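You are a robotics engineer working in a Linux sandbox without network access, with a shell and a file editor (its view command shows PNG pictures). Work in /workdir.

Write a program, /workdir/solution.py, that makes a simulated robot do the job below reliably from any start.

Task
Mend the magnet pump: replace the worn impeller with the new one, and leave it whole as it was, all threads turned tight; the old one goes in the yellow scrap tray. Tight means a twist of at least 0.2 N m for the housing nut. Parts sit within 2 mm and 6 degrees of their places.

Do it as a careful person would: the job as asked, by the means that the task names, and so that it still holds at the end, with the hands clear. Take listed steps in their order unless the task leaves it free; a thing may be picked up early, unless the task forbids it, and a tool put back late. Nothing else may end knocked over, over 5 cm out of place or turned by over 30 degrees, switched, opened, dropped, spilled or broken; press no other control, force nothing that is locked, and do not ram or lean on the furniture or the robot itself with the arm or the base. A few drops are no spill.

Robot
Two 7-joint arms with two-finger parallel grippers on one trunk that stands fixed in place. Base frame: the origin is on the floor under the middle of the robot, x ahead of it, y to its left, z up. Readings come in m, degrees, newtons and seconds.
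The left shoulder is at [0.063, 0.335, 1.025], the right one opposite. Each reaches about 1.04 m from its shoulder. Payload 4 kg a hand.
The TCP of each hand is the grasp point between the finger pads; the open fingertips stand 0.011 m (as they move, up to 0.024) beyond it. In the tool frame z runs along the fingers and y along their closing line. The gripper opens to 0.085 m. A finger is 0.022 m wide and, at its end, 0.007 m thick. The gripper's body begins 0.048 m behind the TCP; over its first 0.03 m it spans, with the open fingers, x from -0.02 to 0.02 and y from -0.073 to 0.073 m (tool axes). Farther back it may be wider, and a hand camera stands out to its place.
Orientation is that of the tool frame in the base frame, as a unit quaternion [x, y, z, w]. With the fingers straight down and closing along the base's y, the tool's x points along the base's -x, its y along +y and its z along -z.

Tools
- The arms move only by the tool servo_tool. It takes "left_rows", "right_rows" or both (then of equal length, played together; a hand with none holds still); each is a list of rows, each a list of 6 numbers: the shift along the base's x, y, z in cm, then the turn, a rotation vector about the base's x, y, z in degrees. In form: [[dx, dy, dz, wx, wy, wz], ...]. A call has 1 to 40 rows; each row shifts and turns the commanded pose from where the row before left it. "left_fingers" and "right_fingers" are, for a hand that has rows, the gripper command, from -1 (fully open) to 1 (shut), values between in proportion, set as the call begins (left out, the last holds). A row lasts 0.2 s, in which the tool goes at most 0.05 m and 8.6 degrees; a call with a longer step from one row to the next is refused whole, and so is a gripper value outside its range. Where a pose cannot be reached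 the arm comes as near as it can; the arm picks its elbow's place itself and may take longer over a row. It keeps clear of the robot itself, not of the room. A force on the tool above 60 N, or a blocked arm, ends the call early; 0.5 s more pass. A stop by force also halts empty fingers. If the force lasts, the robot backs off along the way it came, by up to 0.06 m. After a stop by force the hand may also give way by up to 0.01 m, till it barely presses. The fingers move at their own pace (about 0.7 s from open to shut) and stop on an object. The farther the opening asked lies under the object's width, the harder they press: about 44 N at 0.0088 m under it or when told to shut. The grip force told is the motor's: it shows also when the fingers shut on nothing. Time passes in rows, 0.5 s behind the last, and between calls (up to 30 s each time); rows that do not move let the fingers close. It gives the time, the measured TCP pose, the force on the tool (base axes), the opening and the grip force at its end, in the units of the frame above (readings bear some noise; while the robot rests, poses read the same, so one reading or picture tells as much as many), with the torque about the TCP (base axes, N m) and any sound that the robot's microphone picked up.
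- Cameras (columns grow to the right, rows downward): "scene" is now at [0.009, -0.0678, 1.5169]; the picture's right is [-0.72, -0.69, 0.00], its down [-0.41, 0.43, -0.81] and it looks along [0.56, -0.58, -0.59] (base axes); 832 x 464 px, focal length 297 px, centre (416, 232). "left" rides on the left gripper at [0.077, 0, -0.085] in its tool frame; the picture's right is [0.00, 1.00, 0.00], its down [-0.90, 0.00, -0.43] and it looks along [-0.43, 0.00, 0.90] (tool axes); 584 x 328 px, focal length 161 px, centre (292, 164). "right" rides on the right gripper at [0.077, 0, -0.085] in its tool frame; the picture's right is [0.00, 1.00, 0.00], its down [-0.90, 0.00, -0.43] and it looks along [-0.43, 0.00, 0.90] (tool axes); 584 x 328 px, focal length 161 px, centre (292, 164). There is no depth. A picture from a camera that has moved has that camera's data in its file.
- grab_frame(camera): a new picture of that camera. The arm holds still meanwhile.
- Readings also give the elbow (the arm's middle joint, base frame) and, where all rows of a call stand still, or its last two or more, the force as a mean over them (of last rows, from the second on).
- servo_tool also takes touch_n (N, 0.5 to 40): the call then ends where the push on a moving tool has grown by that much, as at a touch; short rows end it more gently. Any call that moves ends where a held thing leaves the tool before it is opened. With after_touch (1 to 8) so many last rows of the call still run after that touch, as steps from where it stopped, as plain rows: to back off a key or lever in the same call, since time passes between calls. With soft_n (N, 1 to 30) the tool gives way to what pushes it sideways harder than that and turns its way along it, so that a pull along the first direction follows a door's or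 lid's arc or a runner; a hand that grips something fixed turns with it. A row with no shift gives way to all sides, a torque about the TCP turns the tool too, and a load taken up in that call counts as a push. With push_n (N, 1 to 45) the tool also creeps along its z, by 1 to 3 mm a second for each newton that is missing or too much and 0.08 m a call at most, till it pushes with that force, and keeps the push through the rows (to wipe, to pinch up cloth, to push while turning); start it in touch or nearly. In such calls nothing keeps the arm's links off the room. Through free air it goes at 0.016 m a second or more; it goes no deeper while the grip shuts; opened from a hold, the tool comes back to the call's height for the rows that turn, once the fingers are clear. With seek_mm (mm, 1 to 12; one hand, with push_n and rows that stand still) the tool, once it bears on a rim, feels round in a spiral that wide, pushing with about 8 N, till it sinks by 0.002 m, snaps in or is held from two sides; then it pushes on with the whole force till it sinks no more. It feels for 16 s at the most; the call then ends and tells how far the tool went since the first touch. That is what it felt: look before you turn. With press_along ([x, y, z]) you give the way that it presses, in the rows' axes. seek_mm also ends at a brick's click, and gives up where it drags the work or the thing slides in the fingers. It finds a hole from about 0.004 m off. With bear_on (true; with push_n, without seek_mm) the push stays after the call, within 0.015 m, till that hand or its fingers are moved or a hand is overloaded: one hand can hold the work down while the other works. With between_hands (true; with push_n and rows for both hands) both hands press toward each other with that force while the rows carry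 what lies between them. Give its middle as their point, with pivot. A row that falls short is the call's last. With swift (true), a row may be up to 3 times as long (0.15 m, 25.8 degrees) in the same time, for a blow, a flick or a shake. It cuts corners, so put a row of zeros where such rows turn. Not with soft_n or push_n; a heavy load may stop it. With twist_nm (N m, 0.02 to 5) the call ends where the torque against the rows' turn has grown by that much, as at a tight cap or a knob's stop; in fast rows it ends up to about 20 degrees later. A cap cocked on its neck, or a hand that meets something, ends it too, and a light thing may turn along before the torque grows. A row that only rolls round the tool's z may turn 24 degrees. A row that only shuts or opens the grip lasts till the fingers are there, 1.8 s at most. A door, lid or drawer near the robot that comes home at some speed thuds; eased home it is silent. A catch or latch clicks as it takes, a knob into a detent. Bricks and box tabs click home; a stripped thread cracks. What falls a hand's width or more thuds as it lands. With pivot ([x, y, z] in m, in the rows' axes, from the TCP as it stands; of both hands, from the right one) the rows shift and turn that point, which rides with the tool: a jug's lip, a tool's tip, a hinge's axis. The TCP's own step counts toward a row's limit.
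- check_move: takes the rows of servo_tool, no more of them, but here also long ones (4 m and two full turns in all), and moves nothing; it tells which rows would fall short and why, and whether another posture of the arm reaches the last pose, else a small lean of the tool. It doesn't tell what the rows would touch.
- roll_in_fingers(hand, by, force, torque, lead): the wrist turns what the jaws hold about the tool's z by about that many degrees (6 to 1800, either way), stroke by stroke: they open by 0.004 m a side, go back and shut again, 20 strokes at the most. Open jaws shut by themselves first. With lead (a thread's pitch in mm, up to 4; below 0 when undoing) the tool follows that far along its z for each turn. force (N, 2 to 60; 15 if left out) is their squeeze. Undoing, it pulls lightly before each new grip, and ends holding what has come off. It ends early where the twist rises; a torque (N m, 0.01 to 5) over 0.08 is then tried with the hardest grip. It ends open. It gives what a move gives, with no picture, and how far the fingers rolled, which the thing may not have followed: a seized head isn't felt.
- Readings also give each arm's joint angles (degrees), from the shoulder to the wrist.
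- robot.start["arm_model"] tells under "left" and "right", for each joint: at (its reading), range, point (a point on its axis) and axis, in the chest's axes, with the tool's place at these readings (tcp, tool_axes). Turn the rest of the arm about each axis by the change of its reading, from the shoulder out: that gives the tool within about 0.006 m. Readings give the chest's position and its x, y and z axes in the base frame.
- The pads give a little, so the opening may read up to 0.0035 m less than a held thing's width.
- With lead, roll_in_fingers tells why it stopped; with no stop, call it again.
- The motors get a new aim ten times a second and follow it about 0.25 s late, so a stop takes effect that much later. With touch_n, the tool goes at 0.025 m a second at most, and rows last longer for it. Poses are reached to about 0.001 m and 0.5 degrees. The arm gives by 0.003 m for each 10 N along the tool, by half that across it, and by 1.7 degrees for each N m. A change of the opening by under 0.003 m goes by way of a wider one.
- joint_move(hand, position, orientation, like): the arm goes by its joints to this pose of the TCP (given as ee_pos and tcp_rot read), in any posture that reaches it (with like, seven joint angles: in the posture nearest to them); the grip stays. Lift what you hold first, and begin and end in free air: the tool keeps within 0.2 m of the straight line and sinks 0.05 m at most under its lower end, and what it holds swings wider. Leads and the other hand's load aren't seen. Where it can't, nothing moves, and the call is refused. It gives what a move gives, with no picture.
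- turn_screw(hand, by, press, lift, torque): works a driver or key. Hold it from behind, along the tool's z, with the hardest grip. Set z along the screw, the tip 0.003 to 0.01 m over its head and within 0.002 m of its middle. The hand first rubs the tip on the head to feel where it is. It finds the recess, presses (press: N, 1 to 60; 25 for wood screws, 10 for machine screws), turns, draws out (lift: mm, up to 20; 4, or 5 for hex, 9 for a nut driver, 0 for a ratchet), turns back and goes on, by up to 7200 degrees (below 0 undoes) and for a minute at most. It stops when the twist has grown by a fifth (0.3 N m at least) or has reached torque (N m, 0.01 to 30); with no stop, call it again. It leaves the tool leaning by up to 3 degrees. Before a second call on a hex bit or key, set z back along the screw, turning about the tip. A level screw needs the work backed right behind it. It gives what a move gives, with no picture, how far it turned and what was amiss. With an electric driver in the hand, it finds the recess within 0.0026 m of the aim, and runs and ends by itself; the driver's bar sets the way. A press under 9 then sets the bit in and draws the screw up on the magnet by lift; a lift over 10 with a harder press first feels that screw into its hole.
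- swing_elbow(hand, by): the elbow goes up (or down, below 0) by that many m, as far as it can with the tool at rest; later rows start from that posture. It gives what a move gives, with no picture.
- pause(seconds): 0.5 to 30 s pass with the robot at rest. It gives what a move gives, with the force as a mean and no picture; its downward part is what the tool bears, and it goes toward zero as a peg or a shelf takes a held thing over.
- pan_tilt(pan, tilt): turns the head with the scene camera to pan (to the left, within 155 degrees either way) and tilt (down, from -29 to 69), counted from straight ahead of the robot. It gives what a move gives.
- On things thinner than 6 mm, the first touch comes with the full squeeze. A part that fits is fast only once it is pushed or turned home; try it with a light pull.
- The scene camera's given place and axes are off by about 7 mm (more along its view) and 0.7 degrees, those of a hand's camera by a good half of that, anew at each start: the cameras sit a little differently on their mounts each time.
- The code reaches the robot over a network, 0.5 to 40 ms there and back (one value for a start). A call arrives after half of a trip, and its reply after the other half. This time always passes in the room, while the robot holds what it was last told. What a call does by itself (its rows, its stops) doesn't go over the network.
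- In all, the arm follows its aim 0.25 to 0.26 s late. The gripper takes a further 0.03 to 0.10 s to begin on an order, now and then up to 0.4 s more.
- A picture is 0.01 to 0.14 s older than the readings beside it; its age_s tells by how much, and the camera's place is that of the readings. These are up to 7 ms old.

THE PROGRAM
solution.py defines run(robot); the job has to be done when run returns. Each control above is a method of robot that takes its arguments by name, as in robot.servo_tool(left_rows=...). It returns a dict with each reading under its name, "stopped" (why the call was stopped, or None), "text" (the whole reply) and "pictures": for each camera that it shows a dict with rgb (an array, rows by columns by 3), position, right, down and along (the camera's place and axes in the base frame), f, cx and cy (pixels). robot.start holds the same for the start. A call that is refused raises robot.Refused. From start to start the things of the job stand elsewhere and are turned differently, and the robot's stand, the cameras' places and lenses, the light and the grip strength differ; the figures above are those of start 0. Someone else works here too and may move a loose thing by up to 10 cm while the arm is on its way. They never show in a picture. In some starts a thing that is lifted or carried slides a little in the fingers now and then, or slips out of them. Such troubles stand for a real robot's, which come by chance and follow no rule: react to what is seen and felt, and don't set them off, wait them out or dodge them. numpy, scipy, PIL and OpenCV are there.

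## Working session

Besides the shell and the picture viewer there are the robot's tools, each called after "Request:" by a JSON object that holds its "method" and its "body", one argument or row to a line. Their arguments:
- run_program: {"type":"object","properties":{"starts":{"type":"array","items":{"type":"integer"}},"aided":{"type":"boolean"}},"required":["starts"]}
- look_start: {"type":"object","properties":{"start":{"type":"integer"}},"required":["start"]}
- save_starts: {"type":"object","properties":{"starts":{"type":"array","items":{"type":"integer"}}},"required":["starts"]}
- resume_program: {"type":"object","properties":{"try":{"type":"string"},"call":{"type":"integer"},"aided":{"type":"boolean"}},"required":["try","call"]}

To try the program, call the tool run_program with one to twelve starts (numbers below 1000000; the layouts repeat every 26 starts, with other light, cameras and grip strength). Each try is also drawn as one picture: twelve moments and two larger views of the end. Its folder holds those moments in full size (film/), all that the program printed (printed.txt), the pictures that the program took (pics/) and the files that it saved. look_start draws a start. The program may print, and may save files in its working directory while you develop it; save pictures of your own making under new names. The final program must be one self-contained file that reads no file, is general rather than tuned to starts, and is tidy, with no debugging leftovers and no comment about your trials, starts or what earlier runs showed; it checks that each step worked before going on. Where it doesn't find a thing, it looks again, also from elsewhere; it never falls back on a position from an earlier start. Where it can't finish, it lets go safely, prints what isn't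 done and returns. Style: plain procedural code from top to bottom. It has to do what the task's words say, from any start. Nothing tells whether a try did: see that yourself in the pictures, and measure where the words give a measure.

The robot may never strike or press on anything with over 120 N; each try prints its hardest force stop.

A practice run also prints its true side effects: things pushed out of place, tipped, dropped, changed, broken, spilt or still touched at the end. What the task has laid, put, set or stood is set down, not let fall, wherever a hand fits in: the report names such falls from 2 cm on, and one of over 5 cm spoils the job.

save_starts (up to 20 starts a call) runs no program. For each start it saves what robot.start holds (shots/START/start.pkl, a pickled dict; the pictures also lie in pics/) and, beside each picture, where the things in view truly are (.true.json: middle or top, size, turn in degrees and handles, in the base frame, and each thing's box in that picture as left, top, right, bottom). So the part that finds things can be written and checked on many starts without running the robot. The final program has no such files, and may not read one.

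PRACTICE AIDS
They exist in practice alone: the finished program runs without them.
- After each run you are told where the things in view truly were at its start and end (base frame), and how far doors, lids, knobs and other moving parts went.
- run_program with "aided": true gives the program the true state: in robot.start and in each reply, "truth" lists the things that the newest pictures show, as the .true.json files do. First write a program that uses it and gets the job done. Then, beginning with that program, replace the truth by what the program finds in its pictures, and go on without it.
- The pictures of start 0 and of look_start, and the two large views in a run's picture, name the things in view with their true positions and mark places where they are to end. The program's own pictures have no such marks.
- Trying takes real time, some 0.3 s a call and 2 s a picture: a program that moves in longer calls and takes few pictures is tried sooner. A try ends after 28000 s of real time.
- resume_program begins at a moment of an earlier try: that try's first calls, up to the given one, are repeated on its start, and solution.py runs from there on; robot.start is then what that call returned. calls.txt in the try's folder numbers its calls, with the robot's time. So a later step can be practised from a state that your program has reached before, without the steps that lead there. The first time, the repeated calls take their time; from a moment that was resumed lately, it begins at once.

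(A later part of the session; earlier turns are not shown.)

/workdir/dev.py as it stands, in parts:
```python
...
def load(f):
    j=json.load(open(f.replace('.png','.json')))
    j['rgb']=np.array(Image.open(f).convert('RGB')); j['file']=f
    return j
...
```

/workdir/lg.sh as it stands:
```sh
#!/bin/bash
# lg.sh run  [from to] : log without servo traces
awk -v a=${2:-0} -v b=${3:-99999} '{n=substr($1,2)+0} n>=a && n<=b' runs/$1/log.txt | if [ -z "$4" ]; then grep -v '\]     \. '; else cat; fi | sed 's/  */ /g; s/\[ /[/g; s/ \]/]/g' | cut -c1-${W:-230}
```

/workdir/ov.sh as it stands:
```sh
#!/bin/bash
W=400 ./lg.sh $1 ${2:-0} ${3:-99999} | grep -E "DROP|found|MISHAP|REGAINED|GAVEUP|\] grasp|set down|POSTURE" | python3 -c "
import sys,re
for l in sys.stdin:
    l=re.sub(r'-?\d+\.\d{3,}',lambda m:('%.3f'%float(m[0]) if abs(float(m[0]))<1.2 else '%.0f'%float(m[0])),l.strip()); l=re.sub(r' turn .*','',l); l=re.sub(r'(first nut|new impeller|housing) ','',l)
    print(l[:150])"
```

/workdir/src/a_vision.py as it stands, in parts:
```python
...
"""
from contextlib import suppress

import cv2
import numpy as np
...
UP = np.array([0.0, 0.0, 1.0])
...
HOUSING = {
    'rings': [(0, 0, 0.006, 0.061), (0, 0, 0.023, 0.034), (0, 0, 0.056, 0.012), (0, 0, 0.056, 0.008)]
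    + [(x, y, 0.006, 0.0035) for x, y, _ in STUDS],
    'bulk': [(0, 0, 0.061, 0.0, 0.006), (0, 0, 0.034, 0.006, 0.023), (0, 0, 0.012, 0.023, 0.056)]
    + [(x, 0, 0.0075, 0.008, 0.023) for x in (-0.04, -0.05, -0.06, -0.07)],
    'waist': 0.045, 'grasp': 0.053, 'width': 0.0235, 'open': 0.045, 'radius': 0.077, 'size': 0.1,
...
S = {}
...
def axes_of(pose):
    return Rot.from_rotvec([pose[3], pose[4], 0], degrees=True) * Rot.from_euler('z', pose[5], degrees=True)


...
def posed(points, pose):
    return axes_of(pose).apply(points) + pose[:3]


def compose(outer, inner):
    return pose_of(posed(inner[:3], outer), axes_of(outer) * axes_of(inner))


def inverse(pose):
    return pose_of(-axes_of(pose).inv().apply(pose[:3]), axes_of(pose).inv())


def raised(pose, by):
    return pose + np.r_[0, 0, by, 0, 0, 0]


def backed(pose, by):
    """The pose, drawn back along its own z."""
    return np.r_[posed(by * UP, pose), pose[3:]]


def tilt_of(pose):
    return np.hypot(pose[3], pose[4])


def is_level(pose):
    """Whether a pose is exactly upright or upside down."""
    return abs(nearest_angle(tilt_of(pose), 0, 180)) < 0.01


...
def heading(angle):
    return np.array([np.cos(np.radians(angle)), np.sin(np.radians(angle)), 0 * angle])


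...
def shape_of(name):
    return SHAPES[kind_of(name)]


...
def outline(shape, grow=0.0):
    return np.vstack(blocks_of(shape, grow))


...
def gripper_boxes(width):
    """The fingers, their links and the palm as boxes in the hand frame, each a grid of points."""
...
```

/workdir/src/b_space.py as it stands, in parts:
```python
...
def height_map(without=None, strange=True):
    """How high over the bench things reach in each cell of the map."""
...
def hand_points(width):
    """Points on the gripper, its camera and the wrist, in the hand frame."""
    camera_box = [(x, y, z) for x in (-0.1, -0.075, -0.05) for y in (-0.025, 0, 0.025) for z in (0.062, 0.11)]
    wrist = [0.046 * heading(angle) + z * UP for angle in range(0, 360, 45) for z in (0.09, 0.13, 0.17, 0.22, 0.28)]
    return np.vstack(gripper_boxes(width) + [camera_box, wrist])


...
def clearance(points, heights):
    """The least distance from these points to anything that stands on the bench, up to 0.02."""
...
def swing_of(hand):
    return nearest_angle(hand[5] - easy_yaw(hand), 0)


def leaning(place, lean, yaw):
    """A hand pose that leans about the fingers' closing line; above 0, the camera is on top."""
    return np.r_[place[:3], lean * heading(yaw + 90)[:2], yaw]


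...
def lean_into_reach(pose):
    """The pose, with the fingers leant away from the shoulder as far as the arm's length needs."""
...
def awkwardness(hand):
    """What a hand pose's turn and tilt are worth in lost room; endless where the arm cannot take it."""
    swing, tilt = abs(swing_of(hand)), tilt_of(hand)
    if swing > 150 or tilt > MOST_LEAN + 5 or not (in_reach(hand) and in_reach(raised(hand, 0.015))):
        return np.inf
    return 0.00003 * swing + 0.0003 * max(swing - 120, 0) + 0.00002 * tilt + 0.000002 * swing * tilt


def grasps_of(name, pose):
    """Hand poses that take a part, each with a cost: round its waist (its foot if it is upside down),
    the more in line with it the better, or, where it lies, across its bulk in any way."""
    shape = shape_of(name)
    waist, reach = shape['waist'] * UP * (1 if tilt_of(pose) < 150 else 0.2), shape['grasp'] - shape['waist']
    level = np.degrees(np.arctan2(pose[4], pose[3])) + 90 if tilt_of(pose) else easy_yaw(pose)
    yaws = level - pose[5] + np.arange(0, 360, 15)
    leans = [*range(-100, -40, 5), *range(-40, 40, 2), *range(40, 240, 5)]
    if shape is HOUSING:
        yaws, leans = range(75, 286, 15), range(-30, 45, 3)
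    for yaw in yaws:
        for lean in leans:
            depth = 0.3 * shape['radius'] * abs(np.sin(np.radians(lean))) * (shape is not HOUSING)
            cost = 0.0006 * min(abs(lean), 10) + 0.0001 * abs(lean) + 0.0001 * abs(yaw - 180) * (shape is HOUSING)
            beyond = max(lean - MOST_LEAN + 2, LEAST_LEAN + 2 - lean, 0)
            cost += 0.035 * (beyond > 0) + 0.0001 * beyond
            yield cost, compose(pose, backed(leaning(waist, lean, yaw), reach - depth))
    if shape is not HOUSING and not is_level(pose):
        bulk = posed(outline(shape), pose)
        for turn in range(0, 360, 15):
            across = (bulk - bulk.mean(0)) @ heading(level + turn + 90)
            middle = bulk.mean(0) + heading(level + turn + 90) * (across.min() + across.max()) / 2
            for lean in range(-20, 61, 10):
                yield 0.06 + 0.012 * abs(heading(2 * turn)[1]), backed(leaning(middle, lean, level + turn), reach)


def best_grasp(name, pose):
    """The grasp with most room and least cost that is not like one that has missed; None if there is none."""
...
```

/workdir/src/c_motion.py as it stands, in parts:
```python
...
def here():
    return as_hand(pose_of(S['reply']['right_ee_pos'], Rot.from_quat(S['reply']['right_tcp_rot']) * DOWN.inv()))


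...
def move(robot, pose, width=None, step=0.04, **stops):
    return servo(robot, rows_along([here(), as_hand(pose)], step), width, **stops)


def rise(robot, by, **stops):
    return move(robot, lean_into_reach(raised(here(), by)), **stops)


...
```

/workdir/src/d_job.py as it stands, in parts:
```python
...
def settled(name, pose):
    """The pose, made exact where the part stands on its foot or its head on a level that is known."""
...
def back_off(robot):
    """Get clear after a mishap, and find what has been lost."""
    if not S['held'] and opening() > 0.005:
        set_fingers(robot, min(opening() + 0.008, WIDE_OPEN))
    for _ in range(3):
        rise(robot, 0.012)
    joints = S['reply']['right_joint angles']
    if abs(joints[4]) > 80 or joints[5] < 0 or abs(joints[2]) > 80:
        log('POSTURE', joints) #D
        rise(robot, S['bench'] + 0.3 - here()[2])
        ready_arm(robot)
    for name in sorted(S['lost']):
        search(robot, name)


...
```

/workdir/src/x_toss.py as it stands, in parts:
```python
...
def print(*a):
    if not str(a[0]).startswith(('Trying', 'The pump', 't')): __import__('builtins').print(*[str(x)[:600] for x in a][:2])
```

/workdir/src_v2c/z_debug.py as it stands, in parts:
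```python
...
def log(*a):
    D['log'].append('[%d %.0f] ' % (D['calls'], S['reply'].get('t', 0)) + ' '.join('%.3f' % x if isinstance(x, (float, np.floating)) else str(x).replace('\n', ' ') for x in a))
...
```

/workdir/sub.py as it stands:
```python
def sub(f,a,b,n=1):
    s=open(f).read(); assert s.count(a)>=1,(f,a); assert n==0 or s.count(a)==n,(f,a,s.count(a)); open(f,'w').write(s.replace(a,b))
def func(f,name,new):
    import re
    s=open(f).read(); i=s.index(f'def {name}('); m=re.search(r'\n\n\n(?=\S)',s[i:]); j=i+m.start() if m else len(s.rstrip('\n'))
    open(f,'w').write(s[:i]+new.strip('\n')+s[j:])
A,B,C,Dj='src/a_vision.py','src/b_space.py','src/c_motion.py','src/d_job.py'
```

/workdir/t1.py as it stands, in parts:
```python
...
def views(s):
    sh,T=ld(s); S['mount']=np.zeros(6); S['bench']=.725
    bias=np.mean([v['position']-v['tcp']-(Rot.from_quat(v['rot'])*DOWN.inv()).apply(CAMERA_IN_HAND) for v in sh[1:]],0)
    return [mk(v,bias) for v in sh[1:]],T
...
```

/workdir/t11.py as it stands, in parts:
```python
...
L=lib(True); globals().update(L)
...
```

View /tmp/m.png

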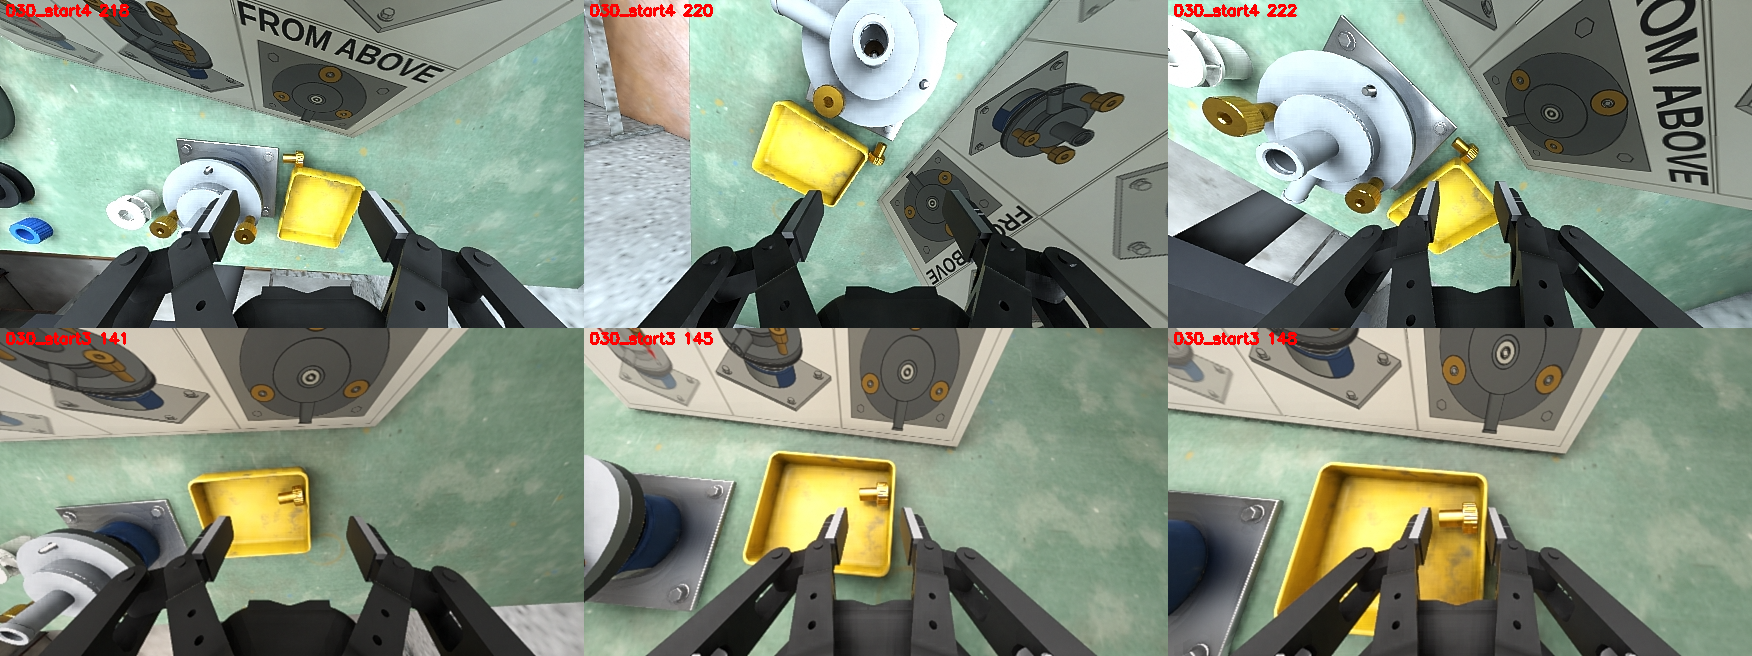

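```bash
cd /workdir && W=210 ./lg.sh 030_start3 252 258 1 | grep -v -E "refit|blobs" | tail -8;  W=210 ./lg.sh 030_start3 273 277 1 | grep -v -E "refit|blobs" | tail -5; W=210 ./lg.sh 030_start3 370 374 1 | grep -v -E "refit|blobs" | tail -5; for s in 0 2 3 4 5 7 8 9 18 21; do echo "$s: $(grep MISHAP runs/030_start$s/log.txt | sed 's/.*MISHAP the //; s/first nut\|new impeller//' | sort | uniq -c | tr '\n' ';' | tr -s ' ') grasps $(grep -c '\] grasp' runs/030_start$s/log.txt)"; done; ./ov.sh 030_start2 | sed -n 4,36p | cut -c1-120
```

```text
[252 517] grasp first nut [0.5934 -0.0526 0.755 -12.223 0.7161 -93.353] 59.175 [0.0199 0. -0.0276 -0. -60. 95.818]
[253 529] . 40 [0.3 26.7 0. -10.2 15.5 152.9] {'fingers': 0.01} @ [593.7 -45.1 831.1 -11.2 0.7 250.8] F [1.0, 0.3, 0.0] M 0.020 w 0.042 
[254 531] . 7 [0. 2.7 -31.8 -0.9 3.3 15.5] {'fingers': 0.01} @ [594.5 -42. 799.8 -12.3 0.5 266.7] F [-0.6, -0.1, -0.3] M 0.000 w 0.042 
[255 531] again first nut [0.1068 0.5093] -0.000 0.878
[256 532] . 3 [-0.5 -2.7 -10.5 0.1 0.2 -0.1] {'touch_n': 4} @ [593.7 -45.1 789. -12.3 0.5 266.7] F [-1.0, 0.4, 0.1] M -0.040 w 0.042 
[257 533] . 7 [-0.1 -7. -34. 0.1 0.2 -0.1] {'touch_n': 4} @ [593.4 -45.5 786.2 -12.2 0.9 266.7] F [-0.3, -0.8, 0.3] M 0.010 w 0.042 STOP stopped in row 3 (right hand): the force on the tool changed by as much a
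[257 533] MISHAP the first nut could not be reached
[258 535] . 3 [0. 0. 0. 0. 0. 0.] {'fingers': -0.17} @ [593.4 -45.5 786.1 -12.2 0.9 266.7] F [0.15, -0.01, 0.01] M -0.010 w 0.050 
[274 567] . 20 [14.9 29.3 -38.3 -33.8 -16. -48.8] {'fingers': 0.01} @ [595.2 -19.6 791.4 -34.2 -0.7 265.3] F [0.1, -0.8, -0.7] M 0.000 w 0.042 
[275 567] again first nut [-0.3022 1.8946] -0.000 0.754
[276 569] . 3 [-0. -3.5 -10.4 -0.6 0.6 -0.1] {'touch_n': 4} @ [596.3 -22.4 783.6 -34.6 -0.9 265.2] F [0.1, -0.9, 0.3] M -0.030 w 0.042 STOP stopped in row 3 (right hand): the force on the tool changed by as muc
[277 571] . 8 [-2.8 -21.6 -30.6 -1.9 3.7 -0.9] {'touch_n': 4} @ [593.9 -41.5 758. -36.4 2.8 265.7] F [-1.3, -1.0, -0.2] M 0.010 w 0.042 STOP stopped in row 8 (right hand): the force on the tool changed by as mu
[277 571] MISHAP the first nut could not be reached
[371 741] . 40 [-25.7 23.6 0. 13.4 -66.3 -133.2] {'fingers': 0.01} @ [787.4 -281.4 869.8 -36.5 -31. 141.1] F [-1.1, 0.2, 0.1] M 0.060 w 0.043 
[372 743] . 7 [-2. 1.8 -56.4 2.8 -8.4 -7.7] {'fingers': 0.01} @ [785.5 -278.2 813.2 -39.2 -32.7 129.9] F [-0.2, -1.3, 0.8] M -0.040 w 0.043 
[373 743] again first nut [-0.3628 0.2578] 0.000 0.769
[374 745] . 9 [6.8 -6.4 -40. -0.1 -0.2 -0.3] {'touch_n': 4} @ [789.8 -282.3 793.6 -39.3 -32. 129.] F [0.7, 0.6, 1.0] M -0.060 w 0.043 STOP stopped in row 7 (right hand): the force on the tool changed by as much
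[374 745] MISHAP the first nut could not be reached
0:  grasps 22
2:  7 could not be reached; grasps 20
3:  4 could not be reached; 1 slipped out of the fingers; 1 [163 344] MISHAP something may be in the way of the ; grasps 19
4:  14 could not be reached; grasps 23
5:  1 slipped out of the fingers; grasps 23
7:  1 does not come along; grasps 19
8:  3 could not be reached; 1 slipped out of the fingers; 14 arm met something on its way; grasps 26
9:  2 slipped out of the fingers; grasps 23
18:  5 could not be reached; 5 is not where it was; 2 slipped out of the fingers; grasps 21
21:  2 is not where it was; grasps 25
[136 283] DROP [0.614 -0.401 0.797 -8 -10 139]
[153 312] found [0.609 -0.437 0.755 -19 -170 33] ERR [0.7 0.1 2.1] tilt 171/180
[153 312] grasp [0.605 -0.437 0.758 0. 0. 84] -85 [-0. -0.004 -0.003 -171 -0. -51]
[157 322] MISHAP the could not be reached
[173 346] found [0.606 -0.437 0.754 180. 0. 123] ERR [-0.2 0.9 2.4] tilt 175/180
[173 346] grasp [0.609 -0.434 0.768 -7 7 -135.] 56 [0.001 0. -0.014 -0. -170. 168]
[177 359] MISHAP the could not be reached
[193 385] found [0.606 -0.437 0.754 180. 0. -31] ERR [0.2 0.2 1.7] tilt 179/180
[193 385] grasp [0.606 -0.437 0.769 -0. 0. -180.] 11 [0. 0. -0.015 -0. -180. -31]
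[197 397] MISHAP the could not be reached
[213 423] found [0.606 -0.436 0.754 180. 0. 85] ERR [0.2 0.3 1.6] tilt 178/180
[213 423] grasp [0.606 -0.436 0.769 -0. -0. 180.] 11 [0. 0. -0.015 -0. 180. 85]
[217 436] MISHAP the could not be reached
[233 462] found [0.606 -0.436 0.754 180. 0. 92] ERR [0.3 0.4 1.5] tilt 178/180
[233 462] grasp [0.606 -0.447 0.763 40. -0. 90.] -78 [0.003 0. -0.013 0. -140. 2]
[238 482] MISHAP the could not be reached
[284 566] found [0.606 -0.437 0.754 180. 0. -136] ERR [0.2 0.2 1.4] tilt 179/180
[284 566] grasp [0.606 -0.426 0.763 -40. 0. -90.] 100 [0.003 0. -0.013 0. -140. -46]
[289 587] MISHAP the could not be reached
[305 613] found [0.608 -0.434 0.755 129 -114 143] ERR [0.6 1.2 2.] tilt 172/180
[305 613] grasp [0.599 -0.449 0.751 45 -22 243.49] 76 [-0.015 0.001 -0.010 5 122 -75]
[320 643] set down [-0.099 0.298 0.029 0.090 -0.071 0.125] [0.593 -0.471 0.751 120 24 -151]
[334 666] found [0.599 -0.503 0.754 180. 0. -170] ERR [0.1 0.3 1.3] tilt 179/180
[334 666] grasp [0.606 -0.505 0.766 6 24 165.] 3 [0.002 0. -0.014 -0. -155. 175]
[349 697] set down [0.238 -0.104 -1 0.142 -0.111 0.132] [0.591 -0.505 0.738 5 93 -8]
[363 726] found [0.588 -0.505 0.732 3 75 -6] ERR [-0.1 0.5 -0.1] tilt 75/74
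[363 726] grasp [0.614 -0.506 0.754 0.554 15 178] 15 [0.020 0. -0.028 -0. -60. 176]
[381 756] set down [0.047 -0.188 -1 0.337 -0.028 0.318] [0.616 -0.506 0.724 0.004 -0.015 -6]
[383 758] grasp [0.616 -0.506 0.768 0. 0. 162] 0.000 [0. 0. -0.043 0. 0. -168]
[393 771] REGAINED 487
[394 775] DROP [0.648 -0.347 0.764 1 -3 34]
[411 802] found [0.652 -0.366 0.736 39 59 -2] ERR [-0.9 0.4 0.7] tilt 71/73
[411 802] grasp [0.672 -0.380 0.759 6 9 146] -29 [0.020 0. -0.028 -0. -60. -148]
```

```bash
cd /workdir && python3 - <<'E'
from sub import *
sub(B,"""            for lean in range(-20, 61, 10):
                yield 0.06 + 0.012 * abs(heading(2 * turn)[1]), backed(leaning(middle, lean, level + turn), reach)
""","""            for lean, aside in product(range(-20, 61, 10), (0, -0.008, 0.008)):
                hand = leaning(middle + aside * heading(level + turn), lean, level + turn)
                yield 0.06 + 0.012 * abs(heading(2 * turn)[1]) + abs(aside), backed(hand, reach)
""")
sub(B,"if shape is not HOUSING and not is_level(pose):","if shape is not HOUSING and tilt_of(pose):")
sub(A,"from contextlib import suppress\n","from contextlib import suppress\nfrom itertools import product\n")
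sub(Dj,"""    for _ in range(3):
        rise(robot, 0.012)
""","""    for _ in range(3):
        move(robot, lean_into_reach(backed(here(), 0.012)))
""")
E
cat > t30.py <<'E'
from t11 import *
L['log']=lambda *a:None
for run,call,name in (('030_start3',143,'first nut'),('030_start4',220,'first nut'),('030_start4',281,'first nut'),('030_start2',173,'first nut'),('030_start18',428,'first nut'),('030_start8',477,'first nut'),('029_start21',291,'new impeller'),('030_start4',436,'new impeller')):
    V,st=pickle.load(open(f'runs/{run}/views.pkl','rb')); S.clear(); S.update(pickle.loads(st[min(c for c in st if c>=call)])); S['missed']=[]
    pose=settled(name,S['parts'][name]); print(run,name,pose)
    for k in range(2):
        t=time.time(); L['log']=lambda *a:print('   score %.4f'%a[1],end=' ')
        g=best_grasp(name,pose)
        if g is None: print('NONE'); break
        S['missed'].append(g); grip=compose(inverse(g),pose); a=axes_of(grip).apply(UP)
        print(g,'swing %.0f tilt %.0f'%(swing_of(g),tilt_of(g)),'axis',a.round(2),'%.1fs'%(time.time()-t))
E
python3 t30.py
```

```text
030_start3 first nut [ 0.769  -0.3796  0.741  87.9564  7.8417 -0.2495]
   score -0.1611 [  0.7578  -0.3953   0.7565   3.5521 -39.842  185.0947] swing 10 tilt 40 axis [-0.02  1.    0.02] 11.0s
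   score -0.1753 [  0.766   -0.3899   0.7611   0.       0.     110.0947] swing -65 tilt 0 axis [-0.97  0.26  0.03] 11.0s
030_start4 first nut [ 0.7661 -0.2413  0.7393 88.6669 -7.8254 20.2362]
   score -0.0737 [  0.7727  -0.2595   0.7591   0.       0.     159.9563] swing -26 tilt 0 axis [-0.26  0.97  0.02] 15.3s
   score -0.0788 [  0.7701  -0.2526   0.7591   0.       0.     234.9563] swing 49 tilt 0 axis [0.87 0.5  0.02] 15.8s
030_start4 first nut [  0.7667  -0.2412   0.7378  84.3424   6.5482 -66.6992]
   score -0.0668 [  0.7725  -0.2555   0.7587   0.7741  -9.97   184.4394] swing -2 tilt 10 axis [-0.02  1.    0.09] 13.4s
   score -0.0857 [  0.7756  -0.261    0.759    0.       0.     154.4394] swing -31 tilt 0 axis [-0.5   0.86  0.09] 15.3s
030_start2 first nut [  0.6064  -0.4366   0.7545 180.       0.     122.9404]
   score -0.0728 [  0.6064  -0.4379   0.7556 -20.       0.      90.    ] swing -79 tilt 20 axis [ 0.34  0.   -0.94] 5.2s
   score -0.0739 [  0.6035  -0.4476   0.7565   9.6593  -2.5882 255.    ] swing 87 tilt 10 axis [ 0.17  0.   -0.98] 5.4s
030_start18 first nut [  0.7914  -0.1145   0.7281  32.6923 -42.2902  -3.855 ]
   score -0.1741 [  0.7853  -0.1226   0.7576   3.86    -9.225  202.7057] swing 7 tilt 10 axis [0.66 0.21 0.72] 17.6s
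   score -0.2241 [  0.7853  -0.1226   0.7576   3.86    -9.225  202.7057] swing 7 tilt 10 axis [0.66 0.21 0.72] 18.0s
030_start8 first nut [   0.7253   -0.1052    0.7602  116.8625 -124.66    -68.2456]
   score -0.3775 [  0.7152  -0.0944   0.7557 -44.0854 -23.5898 118.1509] swing -82 tilt 50 axis [ 0.73  0.15 -0.67] 18.1s
   score -0.4059 [  0.7054  -0.0897   0.7529 -43.7733 -41.0353 133.1509] swing -67 tilt 60 axis [ 0.86  0.16 -0.49] 18.1s
029_start21 new impeller [  0.8054  -0.1844   0.742  -15.4325 -63.7136   3.7428]
   score -0.3692 [  0.7868  -0.1799   0.768   -2.3541  -9.719  166.3842] swing -25 tilt 10 axis [0.82 0.   0.57] 19.4s
   score -0.3861 [  0.7846  -0.1833   0.768   -6.8982  -7.2398 316.3842] swing 125 tilt 10 axis [-0.7  -0.46  0.54] 19.7s
030_start4 new impeller [   0.7225    0.1653    0.7691  180.        0.     -164.8258]
   score -0.0657 [  0.7225   0.1477   0.7536  40.      -0.     270.    ] swing 54 tilt 40 axis [ 0.64 -0.   -0.77] 2.8s
   score -0.0897 [  0.7225   0.1524   0.7496  60.      -0.     270.    ] swing 54 tilt 60 axis [ 0.87 -0.   -0.5 ] 2.8s
```

```bash
cd /workdir && python3 - <<'E'
from sub import *
func(B,'best_grasp','''
def best_grasp(name, pose):
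    """The grasp with most room and least cost that is not like one that has missed; None if there is none."""
    shape, heights = shape_of(name), height_map(name)
    floor = max(posed(outline(shape), pose)[:, 2].min(), S['bench'])
    fingers = np.vstack(gripper_boxes(shape['width'])[:2])
    between = np.vstack([fingers * [1, share, 1] for share in (1, 0.6, 0.2)])
    points = np.vstack([hand_points(shape['open']), fingers])
    least = np.where(points[:, 2] < 0.02, floor + 0.0015, S['bench'] + 0.01)
    options = [(cost + awkwardness(hand), hand) for cost, hand in grasps_of(name, pose)]
    best = (-np.inf, None)
    for cost, hand in sorted(options, key=lambda pair: pair[0]):
        if 0.02 - cost <= best[0]:
            break
        lift = max((least - posed(points, hand)[:, 2]).max(), 0)
        if lift > 0.005:
            continue
        hand = raised(hand, lift)
        turns = np.array([(axes_of(hand) * axes_of(other).inv()).magnitude() for other in S['missed']])
        cost += 3 * lift + 0.05 * np.exp(-(turns / 0.4) ** 2).sum()
        cost += 0.3 * (clearance(posed(between, hand), heights) < 0.001)
        if 0.02 - cost > best[0]:
            rooms = np.array([clearance(posed(points, backed(hand, by)), heights) for by in (0, 0.006, 0.02, 0.04)])
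            best = max(best, (rooms.min() - cost - 0.1 * (rooms < 0.001).sum(), hand), key=lambda pair: pair[0])
    log('  best grasp', best[0]) #D
    return best[1]
''')
E
python3 t30.py; python3 t14.py | grep score | cut -c1-160 | awk 'NR%2==1'
```

```text
030_start3 first nut [ 0.769  -0.3796  0.741  87.9564  7.8417 -0.2495]
   score -0.1611 [  0.7578  -0.3953   0.7565   3.5521 -39.842  185.0947] swing 10 tilt 40 axis [-0.02  1.    0.02] 2.3s
   score -0.1753 [  0.766   -0.3899   0.7611   0.       0.     110.0947] swing -65 tilt 0 axis [-0.97  0.26  0.03] 2.4s
030_start4 first nut [ 0.7661 -0.2413  0.7393 88.6669 -7.8254 20.2362]
   score -0.0737 [  0.7727  -0.2595   0.7591   0.       0.     159.9563] swing -26 tilt 0 axis [-0.26  0.97  0.02] 3.9s
   score -0.0788 [  0.7701  -0.2526   0.7591   0.       0.     234.9563] swing 49 tilt 0 axis [0.87 0.5  0.02] 3.7s
030_start4 first nut [  0.7667  -0.2412   0.7378  84.3424   6.5482 -66.6992]
   score -0.0592 [  0.7645  -0.2562   0.7587   0.7741  -9.97   184.4394] swing -2 tilt 10 axis [-0.02  1.    0.09] 2.2s
   score -0.0857 [  0.7756  -0.261    0.759    0.       0.     154.4394] swing -31 tilt 0 axis [-0.5   0.86  0.09] 3.9s
030_start2 first nut [  0.6064  -0.4366   0.7545 180.       0.     122.9404]
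   score -0.0728 [  0.6064  -0.4379   0.7556 -20.       0.      90.    ] swing -79 tilt 20 axis [ 0.34  0.   -0.94] 2.1s
   score -0.0739 [  0.6035  -0.4476   0.7565   9.6593  -2.5882 255.    ] swing 87 tilt 10 axis [ 0.17  0.   -0.98] 1.8s
030_start18 first nut [  0.7914  -0.1145   0.7281  32.6923 -42.2902  -3.855 ]
   score -0.4739 [  0.7853  -0.1226   0.7576   3.86    -9.225  202.7057] swing 7 tilt 10 axis [0.66 0.21 0.72] 13.7s
   score -0.5239 [  0.7853  -0.1226   0.7576   3.86    -9.225  202.7057] swing 7 tilt 10 axis [0.66 0.21 0.72] 13.9s
030_start8 first nut [   0.7253   -0.1052    0.7602  116.8625 -124.66    -68.2456]
   score -0.4750 [  0.7107  -0.1075   0.7581  -1.2907 -39.9792 178.1509] swing -21 tilt 40 axis [ 0.72  0.11 -0.68] 14.5s
   score -0.4763 [  0.7188  -0.0963   0.7685 -34.4801 -21.9188 -43.5204] swing 117 tilt 41 axis [-0.64  0.   -0.77] 14.6s
029_start21 new impeller [  0.8054  -0.1844   0.742  -15.4325 -63.7136   3.7428]
   score -0.4852 [  0.7795  -0.1784   0.7647 -27.5927 -28.9593 136.3842] swing -56 tilt 40 axis [0.34 0.46 0.82] 15.6s
   score -0.5352 [  0.7795  -0.1784   0.7647 -27.5927 -28.9593 136.3842] swing -56 tilt 40 axis [0.34 0.46 0.82] 15.6s
030_start4 new impeller [   0.7225    0.1653    0.7691  180.        0.     -164.8258]
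   score -0.0657 [  0.7225   0.1477   0.7536  40.      -0.     270.    ] swing 54 tilt 40 axis [ 0.64 -0.   -0.77] 1.0s
   score -0.0897 [  0.7225   0.1524   0.7496  60.      -0.     270.    ] swing 54 tilt 60 axis [ 0.87 -0.   -0.5 ] 1.0s
   score -0.0417 [  0.9063  -0.1407   0.7551  -0.     -30.     180.    ] swing -13 tilt 30 axis [ 0.5   0.   -0.87] lay lean 0 part tilt 150 17 0.3s
   score -0.0468 [  0.7171  -0.056    0.7661   0.       0.     288.3641] swing 86 tilt 0 axis [-0.   -0.97  0.24] lay lean 0 part tilt 76 17 1.6s
   score -0.0547 [  0.6892  -0.168    0.7555   0.       0.     276.884 ] swing 82 tilt 0 axis [0.   0.96 0.29] lay lean 0 part tilt 73 17 2.6s
   score -0.0668 [  0.7435  -0.1349   0.8215  12.1002 -15.9243 217.2297] swing 21 tilt 20 axis [-0.28 -0.96  0.01] lay lean 0 part tilt 90 17 1.4s
   score -0.0462 [  0.7302  -0.047    0.7561  10.      -0.     270.    ] swing 67 tilt 10 axis [ 0.17 -0.   -0.98] lay lean 0 part tilt 170 17 0.4s
   score -0.0444 [  0.6545  -0.1612   0.7564   0.       0.     270.    ] swing 74 tilt 0 axis [ 0.  0. -1.] lay lean 62 part tilt 118 17 0.5s
   score -0.0620 [  0.6576  -0.3298   0.7503  -0.     -50.     180.    ] swing -0 tilt 50 axis [ 0.77  0.   -0.64] lay lean 0 part tilt 130 17 1.0s
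   score -0.0619 [ 0.6784 -0.27    0.7558  0.      0.     90.    ] swing -96 tilt 0 axis [-0. -0. -1.] lay lean 62 part tilt 118 17 3.0s
   score -0.0125 [  0.7363  -0.1345   0.82   -14.8119 -14.5272 -90.5716] swing 73 tilt 21 axis [-0.87 -0.    0.5 ] lay lean 60 part tilt 0 17 0.4s
   score 0.0067 [  0.778   -0.2385   0.8083  13.8388  -5.241  146.5736] swing -41 tilt 15 axis [-0.67 -0.    0.74] lay lean 42 part tilt 0 17 0.1s
   score -0.0535 [   0.7034   -0.0572    0.7536   -2.2966    2.4455 -136.7983] swing 20 tilt 3 axis [ 0.97 -0.    0.26] lay lean 0 part tilt 75 17 2.7s
   score 0.0044 [  0.759   -0.1596   0.8395  -0.0926  -3.9989 178.6729] swing -15 tilt 4 axis [-0.07 -0.    1.  ] lay lean 4 part tilt 0 17 1.8s
   score 0.0134 [  0.7036  -0.4132   0.7963   6.1938   9.2255 170.2792] swing -2 tilt 11 axis [-0.16 -0.    0.99] lay lean 9 part tilt 0 17 0.1s
   score 0.0181 [   0.7257   -0.3158    0.8194   28.6391    4.4763 -163.9321] swing 15 tilt 29 axis [ 0. -0.  1.] lay lean 0 part tilt 0 17 0.1s
```

```bash
cd /workdir; ls; wc -l src/*.py; ls runs | tail -5
```

```text
build.py
dev.py
draw.py
e1.py
e2.py
geo.py
hist.py
kin.py
ld.py
lg.sh
lib0.py
m1.py
m2.py
mont.py
ov.sh
pics
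pv.py
runs
rv.py
shots
solution.py
src
src_v1
src_v2a
src_v2b
src_v2c
start0
sub.py
t1.py
t10.py
t11.py
t12.py
t13.py
t14.py
t15.py
t16.py
t17.py
t18.py
t19.py
t2.py
t20.py
t21.py
t22.py
t23.py
t24.py
t25.py
t26.py
t27.py
t28.py
t29.py
t3.py
t30.py
t4.py
t5.py
t6.py
t7.py
t8.py
t9.py
tab.py
  658 src/a_vision.py
  241 src/b_space.py
  170 src/c_motion.py
  501 src/d_job.py
   32 src/x_drop.py
   24 src/x_handle.py
    4 src/x_survey.py
   25 src/x_tight.py
   41 src/x_toss.py
   32 src/z_debug.py
 1728 total
030_start4
030_start5
030_start7
030_start8
030_start9
```

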